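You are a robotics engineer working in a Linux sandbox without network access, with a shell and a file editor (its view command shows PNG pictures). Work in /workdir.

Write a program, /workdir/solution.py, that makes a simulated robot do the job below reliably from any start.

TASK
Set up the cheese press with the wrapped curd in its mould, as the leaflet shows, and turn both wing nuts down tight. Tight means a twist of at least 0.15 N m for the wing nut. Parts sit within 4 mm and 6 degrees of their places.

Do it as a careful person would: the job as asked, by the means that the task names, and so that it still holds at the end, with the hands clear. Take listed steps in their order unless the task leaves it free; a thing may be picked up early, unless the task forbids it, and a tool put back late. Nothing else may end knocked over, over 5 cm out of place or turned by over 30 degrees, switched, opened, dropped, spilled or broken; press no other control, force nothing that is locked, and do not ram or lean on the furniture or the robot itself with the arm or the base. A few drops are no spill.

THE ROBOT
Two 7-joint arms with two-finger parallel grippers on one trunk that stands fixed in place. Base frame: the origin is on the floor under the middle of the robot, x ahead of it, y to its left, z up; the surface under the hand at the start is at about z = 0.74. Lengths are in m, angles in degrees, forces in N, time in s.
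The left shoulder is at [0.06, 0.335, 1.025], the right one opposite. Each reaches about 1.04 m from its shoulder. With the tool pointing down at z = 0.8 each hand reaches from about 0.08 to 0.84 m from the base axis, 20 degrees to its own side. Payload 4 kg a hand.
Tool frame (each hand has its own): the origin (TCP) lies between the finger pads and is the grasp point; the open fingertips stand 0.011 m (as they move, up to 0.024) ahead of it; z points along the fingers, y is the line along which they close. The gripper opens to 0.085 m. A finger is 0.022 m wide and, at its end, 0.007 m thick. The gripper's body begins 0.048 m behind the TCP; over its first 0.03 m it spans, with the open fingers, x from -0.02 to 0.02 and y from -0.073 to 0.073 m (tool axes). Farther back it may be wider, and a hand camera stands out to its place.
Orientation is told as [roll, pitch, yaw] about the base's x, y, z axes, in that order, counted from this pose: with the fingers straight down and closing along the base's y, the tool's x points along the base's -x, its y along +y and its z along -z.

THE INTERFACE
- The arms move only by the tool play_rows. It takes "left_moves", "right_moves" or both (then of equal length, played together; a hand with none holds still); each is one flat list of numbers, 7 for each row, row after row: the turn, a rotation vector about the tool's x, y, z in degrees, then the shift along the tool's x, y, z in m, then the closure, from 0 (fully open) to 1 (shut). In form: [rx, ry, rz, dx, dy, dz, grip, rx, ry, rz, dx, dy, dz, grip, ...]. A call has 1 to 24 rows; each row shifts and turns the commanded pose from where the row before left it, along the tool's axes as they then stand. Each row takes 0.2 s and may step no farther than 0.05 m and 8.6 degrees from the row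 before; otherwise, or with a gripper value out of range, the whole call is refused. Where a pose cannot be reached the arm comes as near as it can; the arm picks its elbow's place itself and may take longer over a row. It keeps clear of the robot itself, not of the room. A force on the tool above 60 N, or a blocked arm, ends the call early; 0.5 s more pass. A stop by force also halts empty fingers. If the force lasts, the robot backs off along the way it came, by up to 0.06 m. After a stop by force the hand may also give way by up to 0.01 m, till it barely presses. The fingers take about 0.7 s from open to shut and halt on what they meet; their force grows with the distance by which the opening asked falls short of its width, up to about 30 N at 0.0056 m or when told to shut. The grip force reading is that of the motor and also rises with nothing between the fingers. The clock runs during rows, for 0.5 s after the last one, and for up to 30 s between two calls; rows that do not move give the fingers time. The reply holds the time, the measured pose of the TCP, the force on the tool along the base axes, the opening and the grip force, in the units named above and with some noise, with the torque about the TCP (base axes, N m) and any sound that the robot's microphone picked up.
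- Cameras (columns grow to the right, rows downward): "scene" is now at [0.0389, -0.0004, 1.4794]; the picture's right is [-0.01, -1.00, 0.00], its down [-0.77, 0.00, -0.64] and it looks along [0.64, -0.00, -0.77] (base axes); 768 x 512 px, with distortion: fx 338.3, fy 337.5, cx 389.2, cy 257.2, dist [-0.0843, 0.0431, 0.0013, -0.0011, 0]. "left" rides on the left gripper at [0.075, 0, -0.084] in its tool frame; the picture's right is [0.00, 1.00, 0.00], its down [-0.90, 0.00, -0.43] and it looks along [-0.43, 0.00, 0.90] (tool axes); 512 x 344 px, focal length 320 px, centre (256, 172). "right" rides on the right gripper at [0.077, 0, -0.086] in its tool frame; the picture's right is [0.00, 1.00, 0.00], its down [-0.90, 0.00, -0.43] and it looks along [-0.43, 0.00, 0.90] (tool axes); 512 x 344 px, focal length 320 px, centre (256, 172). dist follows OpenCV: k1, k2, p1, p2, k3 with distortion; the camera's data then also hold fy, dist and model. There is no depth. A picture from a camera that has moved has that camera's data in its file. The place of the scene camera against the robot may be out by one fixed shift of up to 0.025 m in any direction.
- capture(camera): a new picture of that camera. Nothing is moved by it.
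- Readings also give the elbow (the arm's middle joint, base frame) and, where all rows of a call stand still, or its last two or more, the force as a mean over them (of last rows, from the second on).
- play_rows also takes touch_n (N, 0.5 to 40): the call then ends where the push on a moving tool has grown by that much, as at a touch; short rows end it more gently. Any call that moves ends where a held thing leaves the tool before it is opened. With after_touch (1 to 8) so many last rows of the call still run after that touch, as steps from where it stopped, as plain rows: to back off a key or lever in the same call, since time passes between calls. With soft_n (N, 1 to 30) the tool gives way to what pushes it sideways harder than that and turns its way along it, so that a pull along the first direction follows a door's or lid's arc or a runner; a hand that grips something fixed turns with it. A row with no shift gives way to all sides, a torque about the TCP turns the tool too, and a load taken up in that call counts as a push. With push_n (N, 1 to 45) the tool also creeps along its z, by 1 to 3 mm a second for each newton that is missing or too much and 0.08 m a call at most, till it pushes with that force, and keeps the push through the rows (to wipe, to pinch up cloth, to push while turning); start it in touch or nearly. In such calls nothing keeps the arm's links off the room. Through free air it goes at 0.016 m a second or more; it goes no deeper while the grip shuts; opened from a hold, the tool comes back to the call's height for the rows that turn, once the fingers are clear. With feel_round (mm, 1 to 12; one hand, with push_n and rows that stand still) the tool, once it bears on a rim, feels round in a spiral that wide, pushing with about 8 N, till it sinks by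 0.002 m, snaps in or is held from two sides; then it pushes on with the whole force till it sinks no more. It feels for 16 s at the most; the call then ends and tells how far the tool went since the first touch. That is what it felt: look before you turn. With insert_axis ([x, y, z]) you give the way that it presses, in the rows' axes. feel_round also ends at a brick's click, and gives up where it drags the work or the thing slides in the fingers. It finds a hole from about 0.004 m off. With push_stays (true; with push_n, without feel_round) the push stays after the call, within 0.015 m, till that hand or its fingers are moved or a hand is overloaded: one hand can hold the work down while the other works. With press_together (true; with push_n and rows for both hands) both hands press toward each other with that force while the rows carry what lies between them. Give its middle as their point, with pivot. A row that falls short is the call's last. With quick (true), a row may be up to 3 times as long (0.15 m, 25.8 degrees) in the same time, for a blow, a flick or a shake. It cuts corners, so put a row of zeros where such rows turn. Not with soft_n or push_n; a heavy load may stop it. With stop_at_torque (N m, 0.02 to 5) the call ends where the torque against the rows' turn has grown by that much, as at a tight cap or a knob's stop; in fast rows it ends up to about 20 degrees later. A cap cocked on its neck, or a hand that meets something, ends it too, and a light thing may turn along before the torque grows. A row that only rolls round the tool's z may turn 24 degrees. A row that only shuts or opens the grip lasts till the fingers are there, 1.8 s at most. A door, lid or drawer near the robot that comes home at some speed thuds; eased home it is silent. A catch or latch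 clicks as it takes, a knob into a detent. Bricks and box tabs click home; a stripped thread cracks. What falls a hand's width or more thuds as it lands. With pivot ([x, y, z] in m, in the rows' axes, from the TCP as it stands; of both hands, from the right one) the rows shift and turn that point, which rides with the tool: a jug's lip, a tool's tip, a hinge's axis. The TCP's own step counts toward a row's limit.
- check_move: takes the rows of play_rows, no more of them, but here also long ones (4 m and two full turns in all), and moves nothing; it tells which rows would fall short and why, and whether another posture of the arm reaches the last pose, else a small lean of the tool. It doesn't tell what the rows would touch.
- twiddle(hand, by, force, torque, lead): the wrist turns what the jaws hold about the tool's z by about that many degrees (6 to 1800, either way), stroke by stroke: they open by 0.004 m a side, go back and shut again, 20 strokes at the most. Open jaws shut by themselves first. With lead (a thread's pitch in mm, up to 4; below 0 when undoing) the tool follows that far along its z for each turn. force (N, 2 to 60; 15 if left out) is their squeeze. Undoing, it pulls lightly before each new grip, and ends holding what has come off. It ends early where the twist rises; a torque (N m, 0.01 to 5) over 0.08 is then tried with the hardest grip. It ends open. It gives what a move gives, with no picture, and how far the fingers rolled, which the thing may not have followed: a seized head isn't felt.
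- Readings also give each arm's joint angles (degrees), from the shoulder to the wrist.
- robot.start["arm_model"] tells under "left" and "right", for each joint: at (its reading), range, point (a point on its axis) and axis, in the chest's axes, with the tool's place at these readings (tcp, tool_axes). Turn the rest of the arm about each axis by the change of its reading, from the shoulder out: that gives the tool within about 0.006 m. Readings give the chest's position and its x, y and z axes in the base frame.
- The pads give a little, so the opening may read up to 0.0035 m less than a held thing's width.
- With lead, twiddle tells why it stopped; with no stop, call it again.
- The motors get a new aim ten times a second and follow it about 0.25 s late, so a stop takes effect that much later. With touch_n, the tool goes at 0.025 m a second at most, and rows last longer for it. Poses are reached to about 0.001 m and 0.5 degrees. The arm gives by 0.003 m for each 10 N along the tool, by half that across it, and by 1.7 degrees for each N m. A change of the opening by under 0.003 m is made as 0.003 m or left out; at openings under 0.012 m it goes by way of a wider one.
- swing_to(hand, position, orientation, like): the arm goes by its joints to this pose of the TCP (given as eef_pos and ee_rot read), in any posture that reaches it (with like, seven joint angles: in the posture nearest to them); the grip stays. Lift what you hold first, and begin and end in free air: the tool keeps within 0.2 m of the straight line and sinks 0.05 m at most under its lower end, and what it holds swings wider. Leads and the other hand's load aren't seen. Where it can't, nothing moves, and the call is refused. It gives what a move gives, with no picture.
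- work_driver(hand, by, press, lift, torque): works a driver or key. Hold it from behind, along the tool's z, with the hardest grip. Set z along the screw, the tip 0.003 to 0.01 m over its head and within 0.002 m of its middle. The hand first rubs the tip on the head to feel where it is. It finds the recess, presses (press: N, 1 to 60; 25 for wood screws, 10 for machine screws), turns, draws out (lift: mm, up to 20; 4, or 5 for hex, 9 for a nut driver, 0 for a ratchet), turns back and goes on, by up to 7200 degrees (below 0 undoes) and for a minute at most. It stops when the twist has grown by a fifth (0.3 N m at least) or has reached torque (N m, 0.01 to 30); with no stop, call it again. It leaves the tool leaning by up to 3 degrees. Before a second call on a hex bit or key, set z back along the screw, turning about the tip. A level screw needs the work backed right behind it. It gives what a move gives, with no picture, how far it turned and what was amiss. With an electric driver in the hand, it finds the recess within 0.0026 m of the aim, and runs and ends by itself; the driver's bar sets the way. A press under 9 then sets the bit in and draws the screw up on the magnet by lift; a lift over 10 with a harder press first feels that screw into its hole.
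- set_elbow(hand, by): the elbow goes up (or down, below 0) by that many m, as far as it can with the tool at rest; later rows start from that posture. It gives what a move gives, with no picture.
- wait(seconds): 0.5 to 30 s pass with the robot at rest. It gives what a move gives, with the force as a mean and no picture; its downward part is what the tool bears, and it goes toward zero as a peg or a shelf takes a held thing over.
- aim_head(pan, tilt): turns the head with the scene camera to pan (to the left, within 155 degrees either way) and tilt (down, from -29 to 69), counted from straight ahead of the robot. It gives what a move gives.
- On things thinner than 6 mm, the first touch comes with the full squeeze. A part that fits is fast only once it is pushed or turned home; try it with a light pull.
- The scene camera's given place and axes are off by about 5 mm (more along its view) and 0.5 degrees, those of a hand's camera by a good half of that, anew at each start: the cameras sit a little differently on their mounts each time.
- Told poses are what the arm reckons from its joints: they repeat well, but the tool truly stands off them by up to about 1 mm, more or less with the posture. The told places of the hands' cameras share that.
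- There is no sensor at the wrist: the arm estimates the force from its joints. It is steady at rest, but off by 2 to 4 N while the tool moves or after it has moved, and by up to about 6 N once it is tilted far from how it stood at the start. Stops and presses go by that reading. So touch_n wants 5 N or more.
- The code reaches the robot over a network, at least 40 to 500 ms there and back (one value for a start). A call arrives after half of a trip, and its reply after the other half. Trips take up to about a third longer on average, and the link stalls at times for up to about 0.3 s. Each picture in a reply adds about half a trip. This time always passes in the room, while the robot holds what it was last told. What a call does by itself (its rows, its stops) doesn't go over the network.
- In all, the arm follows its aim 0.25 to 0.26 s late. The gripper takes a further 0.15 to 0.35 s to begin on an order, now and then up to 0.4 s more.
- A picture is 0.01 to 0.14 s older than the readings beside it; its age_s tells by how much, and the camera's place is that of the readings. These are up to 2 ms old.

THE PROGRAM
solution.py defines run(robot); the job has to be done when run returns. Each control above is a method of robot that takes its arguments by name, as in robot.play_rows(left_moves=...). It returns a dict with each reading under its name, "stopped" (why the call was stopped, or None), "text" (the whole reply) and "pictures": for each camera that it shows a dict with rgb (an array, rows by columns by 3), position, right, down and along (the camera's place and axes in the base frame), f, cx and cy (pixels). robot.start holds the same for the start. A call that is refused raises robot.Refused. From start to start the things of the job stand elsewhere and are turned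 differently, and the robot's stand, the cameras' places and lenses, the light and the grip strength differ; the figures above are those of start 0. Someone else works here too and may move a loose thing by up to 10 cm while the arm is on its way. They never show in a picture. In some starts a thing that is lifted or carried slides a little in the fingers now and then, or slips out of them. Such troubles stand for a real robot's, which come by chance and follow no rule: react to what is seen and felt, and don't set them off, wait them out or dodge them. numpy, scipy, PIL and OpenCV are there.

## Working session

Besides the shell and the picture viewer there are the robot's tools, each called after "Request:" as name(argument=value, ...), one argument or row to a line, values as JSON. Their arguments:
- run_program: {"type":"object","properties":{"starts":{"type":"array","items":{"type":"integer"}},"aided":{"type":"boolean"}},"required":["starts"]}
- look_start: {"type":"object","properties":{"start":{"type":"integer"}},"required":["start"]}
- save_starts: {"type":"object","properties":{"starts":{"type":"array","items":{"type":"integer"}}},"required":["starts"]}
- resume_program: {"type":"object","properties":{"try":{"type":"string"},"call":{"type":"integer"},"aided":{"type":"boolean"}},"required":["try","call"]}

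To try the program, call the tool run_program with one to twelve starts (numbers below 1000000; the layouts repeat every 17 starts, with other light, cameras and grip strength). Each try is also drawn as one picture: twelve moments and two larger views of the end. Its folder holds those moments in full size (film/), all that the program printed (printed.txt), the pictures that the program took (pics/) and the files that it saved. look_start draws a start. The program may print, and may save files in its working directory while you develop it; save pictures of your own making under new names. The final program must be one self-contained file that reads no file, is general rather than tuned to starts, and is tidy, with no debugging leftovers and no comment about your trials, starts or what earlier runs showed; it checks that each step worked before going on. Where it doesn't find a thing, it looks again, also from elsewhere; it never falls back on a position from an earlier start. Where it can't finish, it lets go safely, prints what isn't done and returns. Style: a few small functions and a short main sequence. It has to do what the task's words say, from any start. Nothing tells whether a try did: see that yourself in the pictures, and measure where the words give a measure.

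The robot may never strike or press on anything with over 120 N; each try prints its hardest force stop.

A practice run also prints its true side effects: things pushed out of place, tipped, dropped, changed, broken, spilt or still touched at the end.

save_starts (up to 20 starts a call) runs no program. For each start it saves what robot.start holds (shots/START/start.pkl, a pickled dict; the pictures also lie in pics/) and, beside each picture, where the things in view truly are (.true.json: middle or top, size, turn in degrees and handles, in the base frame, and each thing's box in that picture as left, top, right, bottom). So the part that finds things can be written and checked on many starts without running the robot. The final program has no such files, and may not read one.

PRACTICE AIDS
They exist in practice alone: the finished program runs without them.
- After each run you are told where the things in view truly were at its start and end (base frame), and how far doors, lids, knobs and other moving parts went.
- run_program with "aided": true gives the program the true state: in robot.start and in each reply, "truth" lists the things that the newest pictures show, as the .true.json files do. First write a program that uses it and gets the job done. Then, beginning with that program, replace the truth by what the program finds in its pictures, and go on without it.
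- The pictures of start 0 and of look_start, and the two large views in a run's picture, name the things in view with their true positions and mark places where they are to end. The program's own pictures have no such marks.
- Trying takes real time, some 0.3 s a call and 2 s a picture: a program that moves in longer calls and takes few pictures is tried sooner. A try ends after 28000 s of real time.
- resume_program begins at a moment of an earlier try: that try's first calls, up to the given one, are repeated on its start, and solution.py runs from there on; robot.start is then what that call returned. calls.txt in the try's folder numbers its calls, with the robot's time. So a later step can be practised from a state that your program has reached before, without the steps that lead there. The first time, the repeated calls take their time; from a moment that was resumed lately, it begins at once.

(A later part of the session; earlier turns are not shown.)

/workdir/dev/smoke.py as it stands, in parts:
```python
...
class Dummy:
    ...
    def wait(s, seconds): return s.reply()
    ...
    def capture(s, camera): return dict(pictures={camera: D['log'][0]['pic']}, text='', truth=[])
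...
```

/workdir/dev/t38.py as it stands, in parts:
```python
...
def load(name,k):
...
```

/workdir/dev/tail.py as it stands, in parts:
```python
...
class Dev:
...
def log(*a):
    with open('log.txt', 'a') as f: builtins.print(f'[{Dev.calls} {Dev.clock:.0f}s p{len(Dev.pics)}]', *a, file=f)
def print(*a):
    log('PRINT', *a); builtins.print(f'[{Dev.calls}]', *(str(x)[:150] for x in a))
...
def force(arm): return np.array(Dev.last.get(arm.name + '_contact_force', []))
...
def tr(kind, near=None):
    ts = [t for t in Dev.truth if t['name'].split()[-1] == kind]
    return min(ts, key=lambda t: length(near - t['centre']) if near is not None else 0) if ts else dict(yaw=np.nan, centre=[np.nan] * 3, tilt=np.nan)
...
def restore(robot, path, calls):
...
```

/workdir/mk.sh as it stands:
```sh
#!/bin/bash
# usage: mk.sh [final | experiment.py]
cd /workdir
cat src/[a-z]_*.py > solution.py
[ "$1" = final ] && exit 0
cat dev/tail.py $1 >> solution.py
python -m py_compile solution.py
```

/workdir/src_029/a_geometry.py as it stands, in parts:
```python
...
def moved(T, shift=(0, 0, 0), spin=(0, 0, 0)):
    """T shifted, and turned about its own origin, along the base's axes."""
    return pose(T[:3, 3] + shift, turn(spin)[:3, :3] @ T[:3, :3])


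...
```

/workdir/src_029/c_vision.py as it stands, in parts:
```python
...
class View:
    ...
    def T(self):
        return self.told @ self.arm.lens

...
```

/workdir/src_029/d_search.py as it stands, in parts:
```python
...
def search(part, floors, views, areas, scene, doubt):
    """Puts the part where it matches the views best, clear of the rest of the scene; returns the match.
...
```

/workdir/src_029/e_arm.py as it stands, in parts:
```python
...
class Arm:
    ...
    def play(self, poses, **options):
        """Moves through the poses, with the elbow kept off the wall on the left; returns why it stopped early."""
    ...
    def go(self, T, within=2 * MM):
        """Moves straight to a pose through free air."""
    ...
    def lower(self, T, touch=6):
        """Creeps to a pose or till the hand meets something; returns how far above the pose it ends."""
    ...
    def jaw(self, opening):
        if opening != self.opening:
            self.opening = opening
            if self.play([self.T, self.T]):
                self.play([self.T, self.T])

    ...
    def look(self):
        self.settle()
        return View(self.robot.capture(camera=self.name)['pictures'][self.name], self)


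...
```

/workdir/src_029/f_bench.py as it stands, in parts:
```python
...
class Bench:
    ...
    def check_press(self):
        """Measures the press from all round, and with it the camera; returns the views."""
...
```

```bash
cd /workdir && export OMP_NUM_THREADS=1 && python - <<'E'
import pickle, numpy as np
D = pickle.load(open('runs/029_start111/dev.pkl','rb'))
for k in range(121,130):
    e = D['pics'][k-1]
    print(k, e['state']['calls'], np.round(e['T'][:3,3],4), [(t['name'].split()[-1], t['centre'], t['tilt']) for t in e['truth'] if t['name'].split()[-1] in ('mould','curd','follower','block','bar','dish')])
E
sed -n '811,830p' runs/029_start111/calls.txt; grep -h "jaw 0.04[0-4]" runs/029*/log.txt | grep -v "jaw 0.0400\|0.0420" | cut -c1-100; cat dev/exp3.py
```

```text
121 784 [ 0.5209 -0.023   0.8174] [('dish', [0.331, 0.037, 0.775], 0), ('mould', [0.331, 0.037, 0.803], 0), ('curd', [0.329, 0.038, 0.796], 0), ('follower', [0.33, 0.037, 0.836], 0), ('block', [0.33, 0.037, 0.847], 0), ('bar', [0.52, -0.04, 0.768], 0)]
122 794 [ 0.5207 -0.023   0.8007] [('dish', [0.331, 0.037, 0.775], 0), ('mould', [0.331, 0.037, 0.803], 0), ('curd', [0.329, 0.038, 0.796], 0), ('follower', [0.33, 0.037, 0.836], 0), ('block', [0.33, 0.037, 0.847], 0), ('bar', [0.52, -0.041, 0.783], 0)]
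123 801 [0.3308 0.0548 0.9449] [('dish', [0.331, 0.037, 0.775], 0), ('mould', [0.331, 0.037, 0.803], 0), ('curd', [0.329, 0.038, 0.796], 0), ('follower', [0.33, 0.037, 0.836], 0), ('block', [0.33, 0.037, 0.847], 0), ('bar', [0.331, 0.037, 0.927], 0)]
124 806 [0.3306 0.0559 0.9363] [('dish', [0.331, 0.037, 0.775], 0), ('mould', [0.331, 0.037, 0.803], 0), ('curd', [0.329, 0.038, 0.796], 0), ('follower', [0.33, 0.037, 0.836], 0), ('block', [0.33, 0.037, 0.847], 0), ('bar', [0.33, 0.039, 0.918], 0)]
125 817 [0.3558 0.0019 0.9875] [('dish', [0.331, 0.037, 0.775], 0), ('mould', [0.33, 0.04, 0.805], 4), ('curd', [0.329, 0.039, 0.796], 0), ('follower', [0.33, 0.042, 0.836], 0), ('block', [0.33, 0.043, 0.847], 0), ('bar', [0.33, 0.036, 0.873], 0)]
126 821 [0.3723 0.0537 0.9881] [('dish', [0.331, 0.037, 0.775], 0), ('mould', [0.33, 0.04, 0.805], 4), ('curd', [0.329, 0.039, 0.796], 0), ('follower', [0.33, 0.042, 0.836], 0), ('block', [0.33, 0.043, 0.847], 0), ('bar', [0.33, 0.036, 0.873], 0)]
127 825 [0.3258 0.0804 0.9885] [('dish', [0.331, 0.037, 0.775], 0), ('mould', [0.33, 0.04, 0.805], 4), ('curd', [0.329, 0.039, 0.796], 0), ('follower', [0.33, 0.042, 0.836], 0), ('block', [0.33, 0.043, 0.847], 0), ('bar', [0.33, 0.036, 0.873], 0)]
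128 829 [0.2883 0.0444 0.9885] [('dish', [0.331, 0.037, 0.775], 0), ('mould', [0.33, 0.04, 0.805], 4), ('curd', [0.329, 0.039, 0.796], 0), ('follower', [0.33, 0.042, 0.836], 0), ('block', [0.33, 0.043, 0.847], 0), ('bar', [0.33, 0.036, 0.873], 0)]
129 836 [ 0.5783 -0.2473  0.824 ] [('dish', [0.331, 0.037, 0.775], 0), ('mould', [0.33, 0.04, 0.805], 4), ('curd', [0.329, 0.039, 0.796], 0), ('follower', [0.33, 0.042, 0.836], 0), ('block', [0.33, 0.043, 0.847], 0), ('bar', [0.33, 0.036, 0.873], 0)]
811 927.2 s play_rows
812 928.4 s play_rows
813 928.5 s check_move
814 932.9 s play_rows
815 934.1 s play_rows
816 935.2 s wait
817 935.3 s capture
818 935.5 s check_move
819 938.1 s play_rows
820 939.2 s wait
821 939.3 s capture
822 939.5 s check_move
823 942.1 s play_rows
824 943.2 s wait
825 943.4 s capture
826 943.6 s check_move
827 946.2 s play_rows
828 947.3 s wait
829 947.4 s capture
830 949.8 s check_move
[326 406s p51] jaw 0.0433 width 0.0442 gf 2.5
[473 576s p76] jaw 0.0433 width 0.0442 gf 2.6
[658 782s p102] jaw 0.0445 width 0.0445 gf 0.0
[809 942s p127] jaw 0.0445 width 0.0445 gf 0.1
[970 1129s p153] jaw 0.0435 width 0.0419 gf 0.2
[1301 1519s p207] jaw 0.0435 width 0.0435 gf 1.0
[1442 1694s p227] jaw 0.0435 width 0.0442 gf 0.7
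[1477 1746s p232] jaw 0.0435 width 0.0442 gf 0.3
[350 440s p58] jaw 0.0433 width 0.0443 gf 1.5
[353 444s p58] jaw 0.0425 width 0.0428 gf 2.7
[533 697s p89] jaw 0.0433 width 0.0440 gf 2.0
[536 701s p89] jaw 0.0425 width 0.0428 gf 0.1
[539 704s p89] jaw 0.0417 width 0.0418 gf 0.0
[838 1025s p138] jaw 0.0445 width 0.0443 gf 0.0
[995 1217s p164] jaw 0.0435 width 0.0443 gf 0.5
[1033 1273s p169] jaw 0.0435 width 0.0437 gf 1.0
[1138 1415s p185] jaw 0.0435 width 0.0428 gf 0.4
[416 544s p68] jaw 0.0433 width 0.0439 gf 2.8
[585 727s p94] jaw 0.0445 width 0.0446 gf 0.0
[739 906s p120] jaw 0.0435 width 0.0422 gf 1.5
[967 1179s p161] jaw 0.0435 width 0.0436 gf 0.0
[345 454s p55] jaw 0.0433 width 0.0444 gf 2.8
[522 655s p81] jaw 0.0445 width 0.0448 gf 0.1
[685 859s p107] jaw 0.0435 width 0.0444 gf 0.0
[783 990s p123] jaw 0.0435 width 0.0432 gf 0.1
[330 400s p51] jaw 0.0433 width 0.0392 gf 12.8
[466 565s p75] jaw 0.0433 width 0.0424 gf 4.3
[643 768s p101] jaw 0.0445 width 0.0444 gf 0.0
[872 1037s p138] jaw 0.0435 width 0.0436 gf 0.6
[909 1091s p143] jaw 0.0435 width 0.0440 gf 0.1
[349 495s p55] jaw 0.0433 width 0.0440 gf 2.7
[530 732s p81] jaw 0.0445 width 0.0444 gf 0.0
[736 1030s p112] jaw 0.0435 width 0.0428 gf 0.9
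[833 1180s p128] jaw 0.0435 width 0.0440 gf 0.4
[356 514s p55] jaw 0.0433 width 0.0425 gf 4.7
[698 956s p108] jaw 0.0445 width 0.0444 gf 0.1
[847 1174s p134] jaw 0.0435 width 0.0425 gf 0.4
[1286 1807s p205] jaw 0.0435 width 0.0433 gf 0.2
[453 554s p75] jaw 0.0433 width 0.0440 gf 1.9
[766 908s p125] jaw 0.0445 width 0.0444 gf 0.0
[921 1096s p151] jaw 0.0435 width 0.0436 gf 0.3
[1024 1232s p167] jaw 0.0435 width 0.0436 gf 0.2
[340 401s p55] jaw 0.0433 width 0.0440 gf 2.7
[513 592s p81] jaw 0.0445 width 0.0452 gf 0.1
[951 1068s p157] jaw 0.0435 width 0.0440 gf 0.6
[1047 1196s p173] jaw 0.0435 width 0.0435 gf 0.6
[320 415s p51] jaw 0.0433 width 0.0439 gf 3.0
[503 616s p77] jaw 0.0445 width 0.0446 gf 0.0
[668 807s p103] jaw 0.0435 width 0.0439 gf 0.0
[704 858s p108] jaw 0.0435 width 0.0432 gf 0.0
[870 1108s p133] jaw 0.0435 width 0.0436 gf 0.8
[356 425s p55] jaw 0.0433 width 0.0439 gf 2.6
[697 793s p106] jaw 0.0445 width 0.0445 gf 0.0
[851 981s p132] jaw 0.0435 width 0.0439 gf 0.0
[1001 1153s p157] jaw 0.0435 width 0.0425 gf 0.3
[1144 1344s p178] jaw 0.0435 width 0.0432 gf 0.6
[1317 1529s p204] jaw 0.0435 width 0.0435 gf 0.7
[332 527s p51] jaw 0.0433 width 0.0444 gf 3.5
[520 790s p77] jaw 0.0445 width 0.0444 gf 0.1
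[719 1096s p108] jaw 0.0435 width 0.0441 gf 0.0
[816 1257s p124] jaw 0.0435 width 0.0435 gf 0.7


def experiment(robot):
    b = restore(robot, '/workdir/runs/027_start100/dev.pkl', 352)
    part, arm = b.parts[3], b.arm
    b.use(-1); arm = b.arm
    b.locate(part)
    grip, tool, _ = plan(b, part, GRIPS['curd'][:1], on_press(b, part))
    arm.jaw(grip.wide); hover = raised(tool, tool[2, 3] + 0.04); b.travel(hover); arm.look(); builtins.print(tr('curd'))
    arm.lower(tool)
    for ask in (46.5, 45.5, 45.5, 45.5, 44.5, 44.5, 44, 43.5, 42.5):
        arm.jaw(0.056); arm.jaw(ask * MM); s = [(arm.width, arm.squeeze)]
        for _ in range(4): arm.settle(); s.append((arm.width, arm.squeeze))
        builtins.print(ask, ' '.join(f'{1000 * w:.1f}/{g}' for w, g in s))
    arm.look(); arm.jaw(0.072); arm.go(hover); arm.look(); builtins.print(tr('curd'))
    b.look_at(part, [30, 120])
```

```bash
cd /workdir && cat > dev/exp4.py <<'E'


def show(tag):
    builtins.print(tag, [(t['name'].split()[-1][:3], t['centre'], t['tilt']) for t in Dev.truth if t['name'].split()[-1] in ('mould', 'follower', 'block', 'bar')])


def experiment(robot):
    b = restore(robot, '/workdir/runs/029_start111/dev.pkl', 742)
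    arm = b.arm = b.arms[-1]
    arm.opening = 0
    builtins.print(robot.start['text'][:900])
    arm.look(); show('lowered')
    builtins.print(Dev.last_wait['right_contact_force'], Dev.last_wait['right_torque'], arm.T[:3, 3])
    arm.jaw(0.045); arm.look(); show('opened')
    arm.go(moved(arm.T, 0.03 * Z)); arm.look(); show('lifted')
E
./mk.sh dev/exp4.py
```

```text
(no output)
```

Request:
resume_program(
  try="029_start111",
  call=810,
  aided=true,
)

```text
start 111: the program ran to its end; ended at 932 s after 8 calls; force stops 0; side effects: none; picture: runs/030_start111/film.png
truly, at the start (base frame, m): cheese press base middle [0.635, -0.04, 0.831], turned -90.0 degrees; drip dish middle [0.65, 0.245, 0.758], turned 127.0 degrees; cheese mould middle [0.653, -0.202, 0.782], turned -176.0 degrees; wrapped curd middle [0.677, -0.344, 0.769], turned -25.0 degrees; wooden follower middle [0.529, 0.12, 0.769], turned 169.0 degrees; push block middle [0.466, 0.257, 0.764], turned -6.0 degrees; pressing bar middle [0.52, -0.04, 0.768], turned -90.0 degrees; wing nut middle [0.456, -0.072, 0.749], turned 174.0 degrees; wing nut middle [0.583, -0.248, 0.758], turned 169.0 degrees; cheese press parts board middle [0.605, -0.04, 0.749], turned -90.0 degrees
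truly, at the end (base frame, m): cheese press base middle [0.33, 0.037, 0.822], turned -90.0 degrees; drip dish middle [0.331, 0.037, 0.775], turned 127.0 degrees; cheese mould middle [0.331, 0.037, 0.803], turned -133.0 degrees; wrapped curd middle [0.329, 0.038, 0.796], turned 117.0 degrees; wooden follower middle [0.33, 0.037, 0.836], turned 136.0 degrees; push block middle [0.33, 0.036, 0.847], turned 13.0 degrees; pressing bar middle [0.33, 0.037, 0.873], turned -90.0 degrees; wing nut middle [0.456, -0.072, 0.749], turned 174.0 degrees; wing nut middle [0.583, -0.248, 0.758], turned 169.0 degrees; cheese press parts board middle [0.605, -0.04, 0.749], turned -90.0 degrees
clock: 926.0
left_eef_pos: [0.5204, 0.3998, 1.0308]
left_ee_rot: [0.0, -0.3, -179.9]
left_contact_force: [-0.4, -0.5, -0.4]
left_torque: [0.0, 0.01, -0.15]
left_gripper_width: 0.0853
left_gripper_force: 0.1
left_joint angles: [4.3, 22.8, 19.7, 81.5, -7.6, 77.3, 15.6]
left_elbow: [0.225, 0.3231, 1.4118]
right_eef_pos: [0.3301, 0.0552, 0.8911]
right_ee_rot: [-0.3, -0.4, -90.4]
right_contact_force: [-1.7, 1.0, 2.1]
right_torque: [0.05, -0.25, 0.05]
right_gripper_width: 0.032
right_gripper_force: 36.5
right_joint angles: [22.7, 43.5, -55.0, 93.2, 38.4, 64.6, 1.9]
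right_elbow: [0.3269, -0.227, 1.3342]
right joints allow a turn about the tool's z of: [260.0, -200.0]
chest position: [-0.0, -0.0001, 1.0247]
chest axes: [[1.0, 0.0, 0.0], [0.0, 1.0, 0.0], [0.0, 0.0, 1.0]]
head pan, tilt: [3.5, 51.8]
lowered [('mou', [0.331, 0.037, 0.803], 0), ('fol', [0.33, 0.037, 0.836], 0), ('blo', [0.33, 0.037, 0.847], 0), ('bar', [0.33, 0.037, 0.873], 0)]
[-1.6, 1.2, 2.7] [0.07, -0.25, 0.06] [0.3301 0.055  0.8911]
opened [('mou', [0.331, 0.037, 0.803], 0), ('fol', [0.33, 0.037, 0.836], 0), ('blo', [0.33, 0.036, 0.847], 0), ('bar', [0.33, 0.037, 0.873], 0)]
lifted [('mou', [0.331, 0.037, 0.803], 0), ('fol', [0.33, 0.037, 0.836], 0), ('blo', [0.33, 0.036, 0.847], 0), ('bar', [0.33, 0.037, 0.873], 0)]
```

```bash
cd /workdir && cat > dev/exp4.py <<'E'


def show(tag):
    builtins.print(tag, [(t['name'].split()[-1][:3], t['centre'], t['tilt']) for t in Dev.truth if t['name'].split()[-1] in ('mould', 'follower', 'block', 'bar')])


def experiment(robot):
    b = restore(robot, '/workdir/runs/029_start111/dev.pkl', 742)
    arm = b.arm = b.arms[-1]
    arm.opening = 0.045
    builtins.print([robot.start[k] for k in ('right_eef_pos', 'right_ee_rot', 'right_contact_force', 'right_joint angles')])
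    robot.capture(camera='right'); show('at once')
    for _ in range(3):
        robot.wait(seconds=2); robot.capture(camera='right'); show('later')
E
./mk.sh dev/exp4.py
```

```text
(no output)
```

Request:
resume_program(
  try="029_start111",
  call=812,
  aided=true,
)

```text
start 111: the program ran to its end; ended at 937 s after 7 calls; force stops 0; side effects: none; picture: runs/031_start111/film.png
truly, at the start (base frame, m): cheese press base middle [0.635, -0.04, 0.831], turned -90.0 degrees; drip dish middle [0.65, 0.245, 0.758], turned 127.0 degrees; cheese mould middle [0.653, -0.202, 0.782], turned -176.0 degrees; wrapped curd middle [0.677, -0.344, 0.769], turned -25.0 degrees; wooden follower middle [0.529, 0.12, 0.769], turned 169.0 degrees; push block middle [0.466, 0.257, 0.764], turned -6.0 degrees; pressing bar middle [0.52, -0.04, 0.768], turned -90.0 degrees; wing nut middle [0.456, -0.072, 0.749], turned 174.0 degrees; wing nut middle [0.583, -0.248, 0.758], turned 169.0 degrees; cheese press parts board middle [0.605, -0.04, 0.749], turned -90.0 degrees
truly, at the end (base frame, m): cheese press base middle [0.33, 0.037, 0.822], turned -90.0 degrees; drip dish middle [0.331, 0.037, 0.775], turned 127.0 degrees; cheese mould middle [0.33, 0.04, 0.805], turned -133.0 degrees; wooden follower middle [0.33, 0.042, 0.836], turned 137.0 degrees; push block middle [0.33, 0.043, 0.847], turned 18.0 degrees; pressing bar middle [0.33, 0.036, 0.873], turned -90.0 degrees; wing nut middle [0.456, -0.072, 0.749], turned 174.0 degrees; wing nut middle [0.583, -0.248, 0.758], turned 169.0 degrees; cheese press parts board middle [0.605, -0.04, 0.749], turned -90.0 degrees
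[[0.3308, 0.055, 0.9304], [-0.3, -0.3, -90.4], [-2.1, 0.4, -0.8], [21.3, 41.0, -57.8, 89.9, 36.0, 70.0, 3.8]]
at once [('mou', [0.33, 0.04, 0.805], 4), ('fol', [0.33, 0.042, 0.836], 0), ('blo', [0.33, 0.043, 0.847], 0), ('bar', [0.33, 0.036, 0.873], 0)]
later [('mou', [0.33, 0.04, 0.805], 4), ('fol', [0.33, 0.042, 0.836], 0), ('blo', [0.33, 0.043, 0.847], 0), ('bar', [0.33, 0.036, 0.873], 0)]
later [('mou', [0.33, 0.04, 0.805], 4), ('fol', [0.33, 0.042, 0.836], 0), ('blo', [0.33, 0.043, 0.847], 0), ('bar', [0.33, 0.036, 0.873], 0)]
later [('mou', [0.33, 0.04, 0.805], 4), ('fol', [0.33, 0.042, 0.836], 0), ('blo', [0.33, 0.043, 0.847], 0), ('bar', [0.33, 0.036, 0.873], 0)]
```

Request:
resume_program(
  try="029_start111",
  call=811,
  aided=true,
)

```text
start 111: the program ran to its end; ended at 936 s after 7 calls; force stops 0; side effects: none; picture: runs/032_start111/film.png
truly, at the start (base frame, m): cheese press base middle [0.635, -0.04, 0.831], turned -90.0 degrees; drip dish middle [0.65, 0.245, 0.758], turned 127.0 degrees; cheese mould middle [0.653, -0.202, 0.782], turned -176.0 degrees; wrapped curd middle [0.677, -0.344, 0.769], turned -25.0 degrees; wooden follower middle [0.529, 0.12, 0.769], turned 169.0 degrees; push block middle [0.466, 0.257, 0.764], turned -6.0 degrees; pressing bar middle [0.52, -0.04, 0.768], turned -90.0 degrees; wing nut middle [0.456, -0.072, 0.749], turned 174.0 degrees; wing nut middle [0.583, -0.248, 0.758], turned 169.0 degrees; cheese press parts board middle [0.605, -0.04, 0.749], turned -90.0 degrees
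truly, at the end (base frame, m): cheese press base middle [0.33, 0.037, 0.822], turned -90.0 degrees; drip dish middle [0.331, 0.037, 0.775], turned 127.0 degrees; cheese mould middle [0.33, 0.04, 0.805], turned -133.0 degrees; wooden follower middle [0.33, 0.042, 0.836], turned 137.0 degrees; push block middle [0.33, 0.043, 0.847], turned 18.0 degrees; pressing bar middle [0.33, 0.036, 0.873], turned -90.0 degrees; wing nut middle [0.456, -0.072, 0.749], turned 174.0 degrees; wing nut middle [0.583, -0.248, 0.758], turned 169.0 degrees; cheese press parts board middle [0.605, -0.04, 0.749], turned -90.0 degrees
[[0.33, 0.0547, 0.8894], [-0.4, -0.4, -90.4], [-1.3, 0.8, 0.6], [22.7, 43.6, -54.9, 93.4, 38.5, 64.4, 1.8]]
at once [('mou', [0.33, 0.04, 0.805], 4), ('fol', [0.33, 0.042, 0.836], 0), ('blo', [0.33, 0.043, 0.847], 0), ('bar', [0.33, 0.036, 0.873], 0)]
later [('mou', [0.33, 0.04, 0.805], 4), ('fol', [0.33, 0.042, 0.836], 0), ('blo', [0.33, 0.043, 0.847], 0), ('bar', [0.33, 0.036, 0.873], 0)]
later [('mou', [0.33, 0.04, 0.805], 4), ('fol', [0.33, 0.042, 0.836], 0), ('blo', [0.33, 0.043, 0.847], 0), ('bar', [0.33, 0.036, 0.873], 0)]
later [('mou', [0.33, 0.04, 0.805], 4), ('fol', [0.33, 0.042, 0.836], 0), ('blo', [0.33, 0.043, 0.847], 0), ('bar', [0.33, 0.036, 0.873], 0)]
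```

```bash
cd /workdir; for d in runs/029_* runs/027_* runs/026_*; do awk -v d=$d '/===== put_on bar/{f=1} /===== put_on nut/{f=0} f&&/lower ends/{l=$0} f&&/press .* block/{b=$0} f&&/seated/{s=$0; print d, substr(l,index(l,"lower"),48), "|", substr(b,index(b,"press"),40), substr(b,index(b,"ERR"),22)}' $d/log.txt | tail -1; done
```

```text
runs/029_start101 lower ends 1.8 above; z 0.8903 F [-0.2 -0.5  1.5 | press 0.76 rel [-0.5 -1.  90.7] block [0 ERR [ 0.6 -0.5  1.3] f
runs/029_start102 lower ends 3.1 above; z 0.8900 F [ 1.4 -2.7  2.7 | press 0.73 rel [ 1.   1.7 90.4] block [0 ERR [-0.6  0.8  1. ] f
runs/029_start103 lower ends 2.0 above; z 0.8912 F [0.1 0.7 1.5] q | press 0.69 rel [ 0.7 -1.3 91.3] block [0 ERR [0.5 0.6 2.5] foot
runs/029_start104 lower ends 2.4 above; z 0.8903 F [ 0.9 -0.5  1.  | press 0.62 rel [ 0.2  0.  89.6] block [0 ERR [-0.2  0.5  0.8] f
runs/029_start105 lower ends 2.2 above; z 0.8907 F [1.3 0.8 3.9] q | press 0.80 rel [-0.4  0.  90.3] block [0 ERR [0.1 0.3 1.5] foot
runs/029_start106 lower ends 1.9 above; z 0.8902 F [ 0.6 -0.7  0.6 | press 0.61 rel [ 0.3  1.2 90.9] block [0 ERR [0.2 0.8 1.7] foot
runs/029_start107 lower ends 2.7 above; z 0.8893 F [ 0.8 -0.4  3.2 | press 0.69 rel [ 0.6 -0.9 91. ] block [0 ERR [-0.  -0.7  0.8] f
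runs/029_start108 lower ends 2.7 above; z 0.8905 F [-0.8 -1.5 -0.5 | press 0.76 rel [-0.4 -0.1 90.6] block [0 ERR [-0.1 -0.2  1.2] f
runs/029_start109 lower ends 2.1 above; z 0.8908 F [-1.6  0.7  2.6 | press 0.64 rel [ 0.7 -0.5 90.8] block [0 ERR [1.4 0.7 0.8] foot
runs/029_start110 lower ends 2.2 above; z 0.8910 F [0.  0.1 4.3] q | press 0.74 rel [-0.5  1.6 90.7] block [0 ERR [ 0.6 -0.   1.2] f
runs/029_start111 lower ends 2.4 above; z 0.8910 F [-1.7  1.   2.1 | press 0.35 rel [-0.6  0.6 90.1] block [0 ERR [ 0.3 -6.3  1.4] f
runs/029_start112 lower ends 2.0 above; z 0.8910 F [ 0.9 -0.9  3.3 | press 0.76 rel [-0.2 -0.4 90.9] block [0 ERR [0.1 0.3 1.7] foot
runs/027_start100 lower ends 2.8 above; z 0.8909 F [-0.4  1.4  3.2 | press 0.79 rel [-0.5 -0.1 90.1] block [0 ERR [0.4 0.4 1. ] foot
runs/027_start77 lower ends 2.5 above; z 0.8905 F [ 1.9 -1.   2.4 | press 0.76 rel [-0.7 -0.1 90.4] block [0 ERR [-0.1 -0.7  1.4] f
runs/027_start83 lower ends 2.4 above; z 0.8908 F [ 0.2 -0.1  2.6 | press 0.67 rel [-0.1 -0.1 90.2] block [0 ERR [0.8 0.9 1.6] foot
runs/027_start85 lower ends 2.1 above; z 0.8897 F [1.  0.1 0.2] q | press 0.56 rel [-0.3 -0.2 89.8] block [0 ERR [0.8 0.2 0.3] foot
runs/027_start86 lower ends 2.6 above; z 0.8912 F [-0.1 -1.8  2.7 | press 0.78 rel [-0.8  0.1 90.6] block [0 ERR [ 0.2 -0.3  1.4] f
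runs/027_start89 lower ends 1.8 above; z 0.8907 F [-0.7 -1.3  2.4 | press 0.73 rel [-0.7 -0.5 90.7] block [0 ERR [-0.5  1.4  1.9] f
runs/027_start91 lower ends 2.3 above; z 0.8902 F [-1.   0.3  0.3 | press 0.61 rel [-0.4  1.  89.8] block [0 ERR [0.4 0.3 0.4] foot
runs/027_start92 lower ends 2.0 above; z 0.8913 F [-0.8  0.5  3.1 | press 0.72 rel [-0.  -0.5 90.2] block [0 ERR [ 0.5 -0.2  1.4] f
runs/027_start95 lower ends 2.4 above; z 0.8918 F [-0.2  1.7 -0.1 | press 0.57 rel [-0.2  0.3 90.1] block [0 ERR [-0.3  0.5  0.5] f
runs/027_start97 lower ends 2.3 above; z 0.8895 F [1.9 0.3 3.2] q | press 0.69 rel [-0.6  1.  90. ] block [0 ERR [-0.4 -0.5  0.8] f
runs/027_start98 lower ends 2.8 above; z 0.8902 F [-1.1 -0.6  1.6 | press 0.76 rel [-1.3  0.9 90.4] block [0 ERR [-0.1 -0.1  1.3] f
runs/027_start99 lower ends 2.2 above; z 0.8904 F [ 0.9 -0.8  7.2 | press 0.74 rel [-0.2  2.  90.5] block [0 ERR [ 0.1 -0.7  1.1] f
runs/026_start70 lower ends 2.3 above; z 0.8908 F [-0.5  0.   1.9 | press 0.70 rel [ 0.1 -1.5 90.7] block [0 ERR [-0.5  0.3  1. ] f
runs/026_start71 lower ends 2.5 above; z 0.8939 F [0.  1.  5.5] q | press 0.79 rel [-0.6  1.8 90.5] block [0 ERR [-0.9 -0.5  1.5] f
runs/026_start73 lower ends 2.6 above; z 0.8919 F [ 1.  -0.6 -0.3 | press 0.77 rel [ 0.7 -0.2 90.7] block [0 ERR [ 0.5 -0.7  1.7] f
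runs/026_start76 lower ends 2.1 above; z 0.8901 F [ 0.1 -0.3  1.5 | press 0.81 rel [-0.1  0.1 90.8] block [0 ERR [-0.2 -0.5  1.7] f
runs/026_start78 lower ends 2.2 above; z 0.8916 F [0.8 1.3 3.8] q | press 0.80 rel [ 0.2  1.1 90.9] block [0 ERR [0.5 0.1 2.1] foot
runs/026_start79 lower ends 2.5 above; z 0.8905 F [-0.3 -2.3  3.  | press 0.75 rel [-0.4  0.9 89.8] block [0 ERR [0.4 0.4 0.6] foot
runs/026_start80 lower ends 1.9 above; z 0.8906 F [-0.1 -0.3  0.5 | press 0.65 rel [ 1.1  0.4 90.9] block [0 ERR [-0.7 -0.4  2. ] f
runs/026_start81 lower ends 2.5 above; z 0.8898 F [-0.3 -1.4  2.3 | press 0.67 rel [ 0.3  0.1 89.9] block [0 ERR [-0.1  0.7  0.5] f
runs/026_start82 lower ends 2.0 above; z 0.8896 F [2.9 2.1 4.4] q | press 0.68 rel [ 2.  -0.3 90.6] block [0 ERR [-0.7 -0.9  1.1] f
runs/026_start83 lower ends 2.0 above; z 0.8903 F [-0.2 -0.1  3.  | press 0.68 rel [-1.3 -0.2 90.8] block [0 ERR [0.8 0.8 2.2] foot
runs/026_start84 lower ends 2.2 above; z 0.8918 F [0.1 0.1 1.4] q | press 0.73 rel [ 0.8 -0.4 90.9] block [0 ERR [0.2 0.2 2.4] foot
```

```bash
cd /workdir && cat > dev/exp4.py <<'E'


def snap(robot):
    robot.capture(camera='right')
    b, m = tr('block'), tr('mould')
    return np.r_[1000 * np.array(b['centre'][:2]), b['yaw'], m['tilt']]


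def experiment(robot):
    b = restore(robot, '/workdir/runs/029_start111/dev.pkl', 742)
    arm = b.arm = b.arms[-1]
    arm.opening = 0
    home = arm.T
    last = snap(robot)
    for k in range(40):
        relieve = k < 20
        arm.go(moved(home, 0.004 * Z), within=0.0005)
        above = arm.lower(moved(arm.T, (home[2, 3] - 0.0024 - arm.T[2, 3]) * Z))
        f = force(arm)
        if relieve:
            arm.play([arm.T, moved(arm.T, above * Z)])
        g = force(arm); z = arm.T[2, 3]
        arm.jaw(0.045)
        now = snap(robot)
        builtins.print(k, relieve, round(1000 * above, 1), f[2], g[2], round(1000 * (z - home[2, 3]), 1), now - last)
        last = now
        arm.go(home, within=0.0005)
        arm.jaw(0)
E
./mk.sh dev/exp4.py
```

```text
(no output)
```

Request:
resume_program(
  try="029_start111",
  call=810,
  aided=true,
)

```text
start 111: the program ran to its end; ended at 1305 s after 408 calls; force stops 0; side effects: press bar is still touched; picture: runs/033_start111/film.png
truly, at the start (base frame, m): cheese press base middle [0.635, -0.04, 0.831], turned -90.0 degrees; drip dish middle [0.65, 0.245, 0.758], turned 127.0 degrees; cheese mould middle [0.653, -0.202, 0.782], turned -176.0 degrees; wrapped curd middle [0.677, -0.344, 0.769], turned -25.0 degrees; wooden follower middle [0.529, 0.12, 0.769], turned 169.0 degrees; push block middle [0.466, 0.257, 0.764], turned -6.0 degrees; pressing bar middle [0.52, -0.04, 0.768], turned -90.0 degrees; wing nut middle [0.456, -0.072, 0.749], turned 174.0 degrees; wing nut middle [0.583, -0.248, 0.758], turned 169.0 degrees; cheese press parts board middle [0.605, -0.04, 0.749], turned -90.0 degrees
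truly, at the end (base frame, m): cheese press base middle [0.33, 0.037, 0.822], turned -90.0 degrees; drip dish middle [0.331, 0.038, 0.775], turned 127.0 degrees; cheese mould middle [0.33, 0.038, 0.803], turned -133.0 degrees; wooden follower middle [0.33, 0.039, 0.836], turned 137.0 degrees; push block middle [0.329, 0.038, 0.847], turned 15.0 degrees; pressing bar middle [0.33, 0.038, 0.873], turned -90.0 degrees; wing nut middle [0.456, -0.072, 0.749], turned 174.0 degrees; wing nut middle [0.583, -0.248, 0.758], turned 169.0 degrees; cheese press parts board middle [0.605, -0.04, 0.749], turned -90.0 degrees
0 True 2.5 3.4 0.3 0.1 [0. 0. 1. 0.]
1 True 2.1 2.8 0.7 0.1 [0. 0. 0. 0.]
2 True 2.5 3.2 -0.2 0.2 [0. 0. 0. 0.]
3 True 2.7 0.4 -1.7 2.3 [ 0.  0. -1.  0.]
4 True 1.7 2.7 0.1 -0.2 [0. 0. 0. 0.]
5 True 2.1 3.1 0.0 -0.1 [-1.  0.  1.  0.]
6 True 2.4 4.8 1.1 0.3 [0. 0. 0. 0.]
7 True 2.5 4.5 -1.1 0.6 [1. 0. 0. 0.]
8 True 2.4 3.7 -0.3 0.3 [0. 0. 0. 0.]
9 True 2.5 1.8 -3.0 0.4 [0. 0. 0. 0.]
10 True 2.1 -0.2 -2.3 1.5 [0. 0. 0. 0.]
11 True 2.9 2.2 -2.7 1.1 [0. 0. 0. 0.]
12 True 3.4 0.7 -1.8 3.4 [0. 0. 0. 0.]
13 True 2.8 0.2 -1.9 2.4 [-1.  0.  0.  0.]
14 True 2.9 2.8 -2.5 1.4 [0. 0. 0. 0.]
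15 True 2.7 3.0 -1.6 0.9 [1. 0. 0. 0.]
16 True 2.9 0.2 -1.8 1.9 [0. 0. 0. 0.]
17 True 2.6 0.1 -2.0 2.3 [-1.  0.  0.  0.]
18 True 3.2 0.8 -2.5 3.9 [1. 0. 0. 0.]
19 True 3.4 0.1 -2.2 4.0 [0. 0. 0. 0.]
20 False 2.3 4.9 4.9 -0.1 [0. 0. 0. 0.]
21 False 2.3 3.6 3.6 -0.1 [0. 0. 0. 0.]
22 False 2.2 0.0 0.0 -0.2 [0. 0. 0. 0.]
23 False 2.6 2.2 2.2 0.2 [0. 0. 0. 0.]
24 False 3.0 -1.3 -1.3 0.6 [0. 1. 0. 0.]
25 False 2.0 1.7 1.7 -0.4 [0. 0. 0. 0.]
26 False 1.7 3.4 3.4 -0.7 [0. 0. 0. 0.]
27 False 3.4 0.4 0.4 1.0 [0. 0. 0. 0.]
28 False 2.4 -0.2 -0.2 0.0 [-1.  0.  0.  0.]
29 False 2.5 0.9 0.9 0.1 [0. 0. 0. 0.]
30 False 2.8 1.1 1.1 0.4 [0. 0. 0. 0.]
31 False 2.7 2.8 2.8 0.3 [0. 0. 0. 0.]
32 False 1.5 2.8 2.8 -0.9 [0. 0. 1. 0.]
33 False 2.3 4.7 4.7 -0.1 [0. 0. 0. 0.]
34 False 1.8 3.2 3.2 -0.6 [ 0.  0. -1.  0.]
35 False 3.2 1.2 1.2 0.8 [0. 0. 1. 0.]
36 False 2.6 1.4 1.4 0.2 [0. 0. 0. 0.]
37 False 2.9 1.4 1.4 0.5 [0. 0. 0. 0.]
38 False 2.7 3.2 3.2 0.3 [0. 0. 0. 0.]
39 False 2.2 1.5 1.5 -0.2 [0. 0. 0. 0.]
```

```bash
cd /workdir && cat > dev/exp4.py <<'E'


def show(tag):
    builtins.print(tag, [(t['name'].split()[-1][:3], t['centre'], t['tilt']) for t in Dev.truth if t['name'].split()[-1] in ('mould', 'follower', 'block', 'bar')])


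def experiment(robot):
    b = restore(robot, '/workdir/runs/029_start111/dev.pkl', 829)
    arm = b.arm = b.arms[-1]
    arm.opening = 0.045
    arm.go(moved(arm.T, 0.0015 * Z), within=0.0005)
    arm.jaw(0); arm.look(); show('gripped')
    arm.go(moved(arm.T, 0.006 * Z)); arm.look(); show('lifted')
    arm.lower(moved(arm.T, -0.008 * Z)); arm.jaw(0.045); arm.look(); show('released')
    b.check_press()
E
./mk.sh dev/exp4.py
```

```text
(no output)
```

Request:
resume_program(
  try="029_start111",
  call=811,
  aided=true,
)

```text
start 111: the program ran to its end; ended at 958 s after 29 calls; force stops 0; side effects: none; picture: runs/034_start111/film.png
truly, at the start (base frame, m): cheese press base middle [0.635, -0.04, 0.831], turned -90.0 degrees; drip dish middle [0.65, 0.245, 0.758], turned 127.0 degrees; cheese mould middle [0.653, -0.202, 0.782], turned -176.0 degrees; wrapped curd middle [0.677, -0.344, 0.769], turned -25.0 degrees; wooden follower middle [0.529, 0.12, 0.769], turned 169.0 degrees; push block middle [0.466, 0.257, 0.764], turned -6.0 degrees; pressing bar middle [0.52, -0.04, 0.768], turned -90.0 degrees; wing nut middle [0.456, -0.072, 0.749], turned 174.0 degrees; wing nut middle [0.583, -0.248, 0.758], turned 169.0 degrees; cheese press parts board middle [0.605, -0.04, 0.749], turned -90.0 degrees
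truly, at the end (base frame, m): cheese press base middle [0.33, 0.037, 0.822], turned -90.0 degrees; drip dish middle [0.331, 0.037, 0.775], turned 127.0 degrees; cheese mould middle [0.33, 0.04, 0.805], turned -133.0 degrees; wooden follower middle [0.33, 0.042, 0.836], turned 137.0 degrees; push block middle [0.33, 0.043, 0.847], turned 18.0 degrees; pressing bar middle [0.33, 0.037, 0.873], turned -90.0 degrees; wing nut middle [0.456, -0.072, 0.749], turned 174.0 degrees; wing nut middle [0.583, -0.248, 0.758], turned 169.0 degrees; cheese press parts board middle [0.605, -0.04, 0.749], turned -90.0 degrees
gripped [('mou', [0.33, 0.04, 0.805], 4), ('fol', [0.33, 0.042, 0.836], 0), ('blo', [0.33, 0.043, 0.847], 0), ('bar', [0.33, 0.036, 0.873], 0)]
lifted [('mou', [0.33, 0.04, 0.805], 4), ('fol', [0.33, 0.042, 0.836], 0), ('blo', [0.33, 0.043, 0.847], 0), ('bar', [0.33, 0.036, 0.878], 0)]
released [('mou', [0.33, 0.04, 0.805], 4), ('fol', [0.33, 0.042, 0.836], 0), ('blo', [0.33, 0.043, 0.847], 0), ('bar', [0.33, 0.037, 0.873], 0)]
```

```bash
cd /workdir && export OMP_NUM_THREADS=1 && cat > dev/t40.py <<'E'
import re, glob, collections, numpy as np
S = collections.defaultdict(list)
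for f in glob.glob('runs/02[679]_*/log.txt'):
    for l in open(f):
        m = re.search(r'  press ([\d.]+) rel \[(.*?)\] (\w+)', l)
        if m and '111' not in f:
            x, y, z = map(float, m[2].split()); k = m[3]
            if k == 'nut': x = abs(x) - 78
            S[k].append((float(m[1]), np.hypot(x, y), z, float(re.search(r'tilt ([\d.]+)', l)[1])))
for k, v in S.items():
    v = np.array(v); print(k, len(v), 'match', np.percentile(v[:, 0], [0, 1, 5, 50]).round(2), 'off', np.percentile(v[:, 1], [50, 95, 99, 100]).round(1), 'z', np.percentile(v[:, 2], [0, 1, 99, 100]).round(1), 'tilt', np.percentile(v[:, 3], [50, 99, 100]).round(1))
H = collections.defaultdict(list)
for f in glob.glob('runs/02[679]_*/log.txt'):
    for l in open(f):
        m = re.search(r'  hold ([\d.]+) (\w+) .*ERR \[(.*?)\]', l)
        if m: H[m[2]].append((np.linalg.norm(np.array(m[3].split(), float)[:2]), f, l))
for k, v in H.items():
    e = np.array([a for a, _, _ in v]); print(k, len(e), np.percentile(e, [50, 90, 99, 100]).round(1), [(f[5:18], round(a, 1)) for a, f, _ in v if a > 3 and k != 'base'][:14])
E
python dev/t40.py
cat > dev/t41.py <<'E'
import pickle, glob, numpy as np
np.set_printoptions(precision=1, suppress=True)
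K = ['base', 'dish', 'mould', 'curd', 'follower', 'block', 'bar', 'nut', 'nut']
for f in sorted(glob.glob('runs/02[679]_*/dev.pkl')):
    P = pickle.load(open(f, 'rb'))['pics']; last = None
    for i, e in enumerate(P):
        if e['load'] is None: last = None; continue
        k = K[e['load']]; ts = [t for t in e['truth'] if t['name'].split()[-1] == k]
        if not ts: continue
        t = min(ts, key=lambda t: np.linalg.norm(e['T'][:3, 3] - t['centre']))
        h = 1000 * e['T'][:3, :3].T @ (t['centre'] - e['T'][:3, 3])
        if last is None:
            believed = 1000 * e['T'][:3, :3].T @ (e['state']['poses'][5 + e['load']][:3, 3] - e['T'][:3, 3])
        elif np.linalg.norm(h - last) > 2.8: print(f[5:18], i + 1, k, last, '->', h - last, 'lean', round(180 - np.degrees(np.arccos(e['T'][2, 2]))), 'tilt', t['tilt'])
        last = h
E
python dev/t41.py
```

```text
dish 470 match [0.59 0.61 0.63 0.71] off [0.8 1.4 1.5 1.6] z [25.7 25.9 27.4 27.5] tilt [0.3 0.8 1. ]
mould 402 match [0.58 0.61 0.65 0.73] off [1.  2.1 2.3 2.4] z [28.9 29.2 30.7 30.8] tilt [0.2 0.7 0.8]
curd 350 match [0. 0. 0. 0.] off [2.2 3.  3.2 3.2] z [35.9 35.9 36.7 36.7] tilt [0.2 0.5 0.5]
follower 278 match [0.37 0.38 0.42 0.53] off [1.  2.2 3.4 4.9] z [74.1 74.3 76.5 76.6] tilt [0.4 1.7 1.7]
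block 240 match [0.56 0.57 0.61 0.72] off [1.  2.  2.2 2.6] z [89.6 89.8 91.5 91.6] tilt [0.4 1.3 1.7]
bar 185 match [0.7  0.72 0.73 0.79] off [0.7 1.3 1.5 1.5] z [123.  123.5 124.6 124.8] tilt [0.3 0.8 1. ]
nut 179 match [0.25 0.29 0.33 0.42] off [0.  0.5 0.9 1.2] z [139.9 140.3 150.  150.1] tilt [0.  0.6 1.1]
base 36 [0.7 1.5 1.9 2. ] []
dish 108 [0.6 1.  1.4 1.6] []
mould 106 [0.7 1.3 1.7 1.8] []
curd 111 [  1.1   4.7 432.3 480.2] [('029_start106/', np.float64(3.7)), ('027_start89/l', np.float64(3.0)), ('029_start107/', np.float64(9.7)), ('029_start107/', np.float64(10.7)), ('029_start107/', np.float64(7.4)), ('027_start97/l', np.float64(479.1)), ('027_start97/l', np.float64(480.2)), ('029_start101/', np.float64(4.7)), ('029_start101/', np.float64(3.1)), ('029_start111/', np.float64(3.8)), ('029_start111/', np.float64(4.9)), ('029_start103/', np.float64(5.7)), ('029_start109/', np.float64(3.5)), ('029_start109/', np.float64(5.2))]
follower 106 [0.5 0.9 1.5 1.7] []
block 107 [0.5 1.  1.5 1.7] []
bar 108 [0.7 1.3 1.5 1.7] []
nut 351 [0.7 1.2 1.9 3. ] []
026_start71/d 45 mould [ 0.2 -0.1 28.4] -> [-0.2  0.4  2.9] lean 0 tilt 0
026_start83/d 31 dish [ -0.  -51.3  23.1] -> [ 1.2 -0.1  4.9] lean 0 tilt 2
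027_start89/d 56 dish [  0.4 -51.5  23. ] -> [-0.4 -0.2  6.5] lean 0 tilt 3
027_start89/d 82 curd [-1.4  0.2 26.2] -> [2.8 0.5 0.9] lean 0 tilt 0
027_start95/d 115 bar [-16.3   0.3  16.5] -> [-0.2 -0.3  3.3] lean 0 tilt 2
027_start97/d 63 curd [-0.9  0.7 37.7] -> [ 55.3 471.3 111. ] lean 15 tilt 19
027_start97/d 64 curd [ 54.4 472.  148.7] -> [-17.4  -5.3  41.1] lean 24 tilt 19
029_start106/ 57 curd [-0.5 -0.6 28.3] -> [ 1.4 -0.   3.2] lean 0 tilt 0
029_start107/ 31 dish [ 0.9 51.6 24.1] -> [-0.8 -0.5  3.6] lean 0 tilt 2
029_start107/ 58 curd [ 1.1 -0.3 27.9] -> [-1.6 -0.2  2.4] lean 8 tilt 7
```

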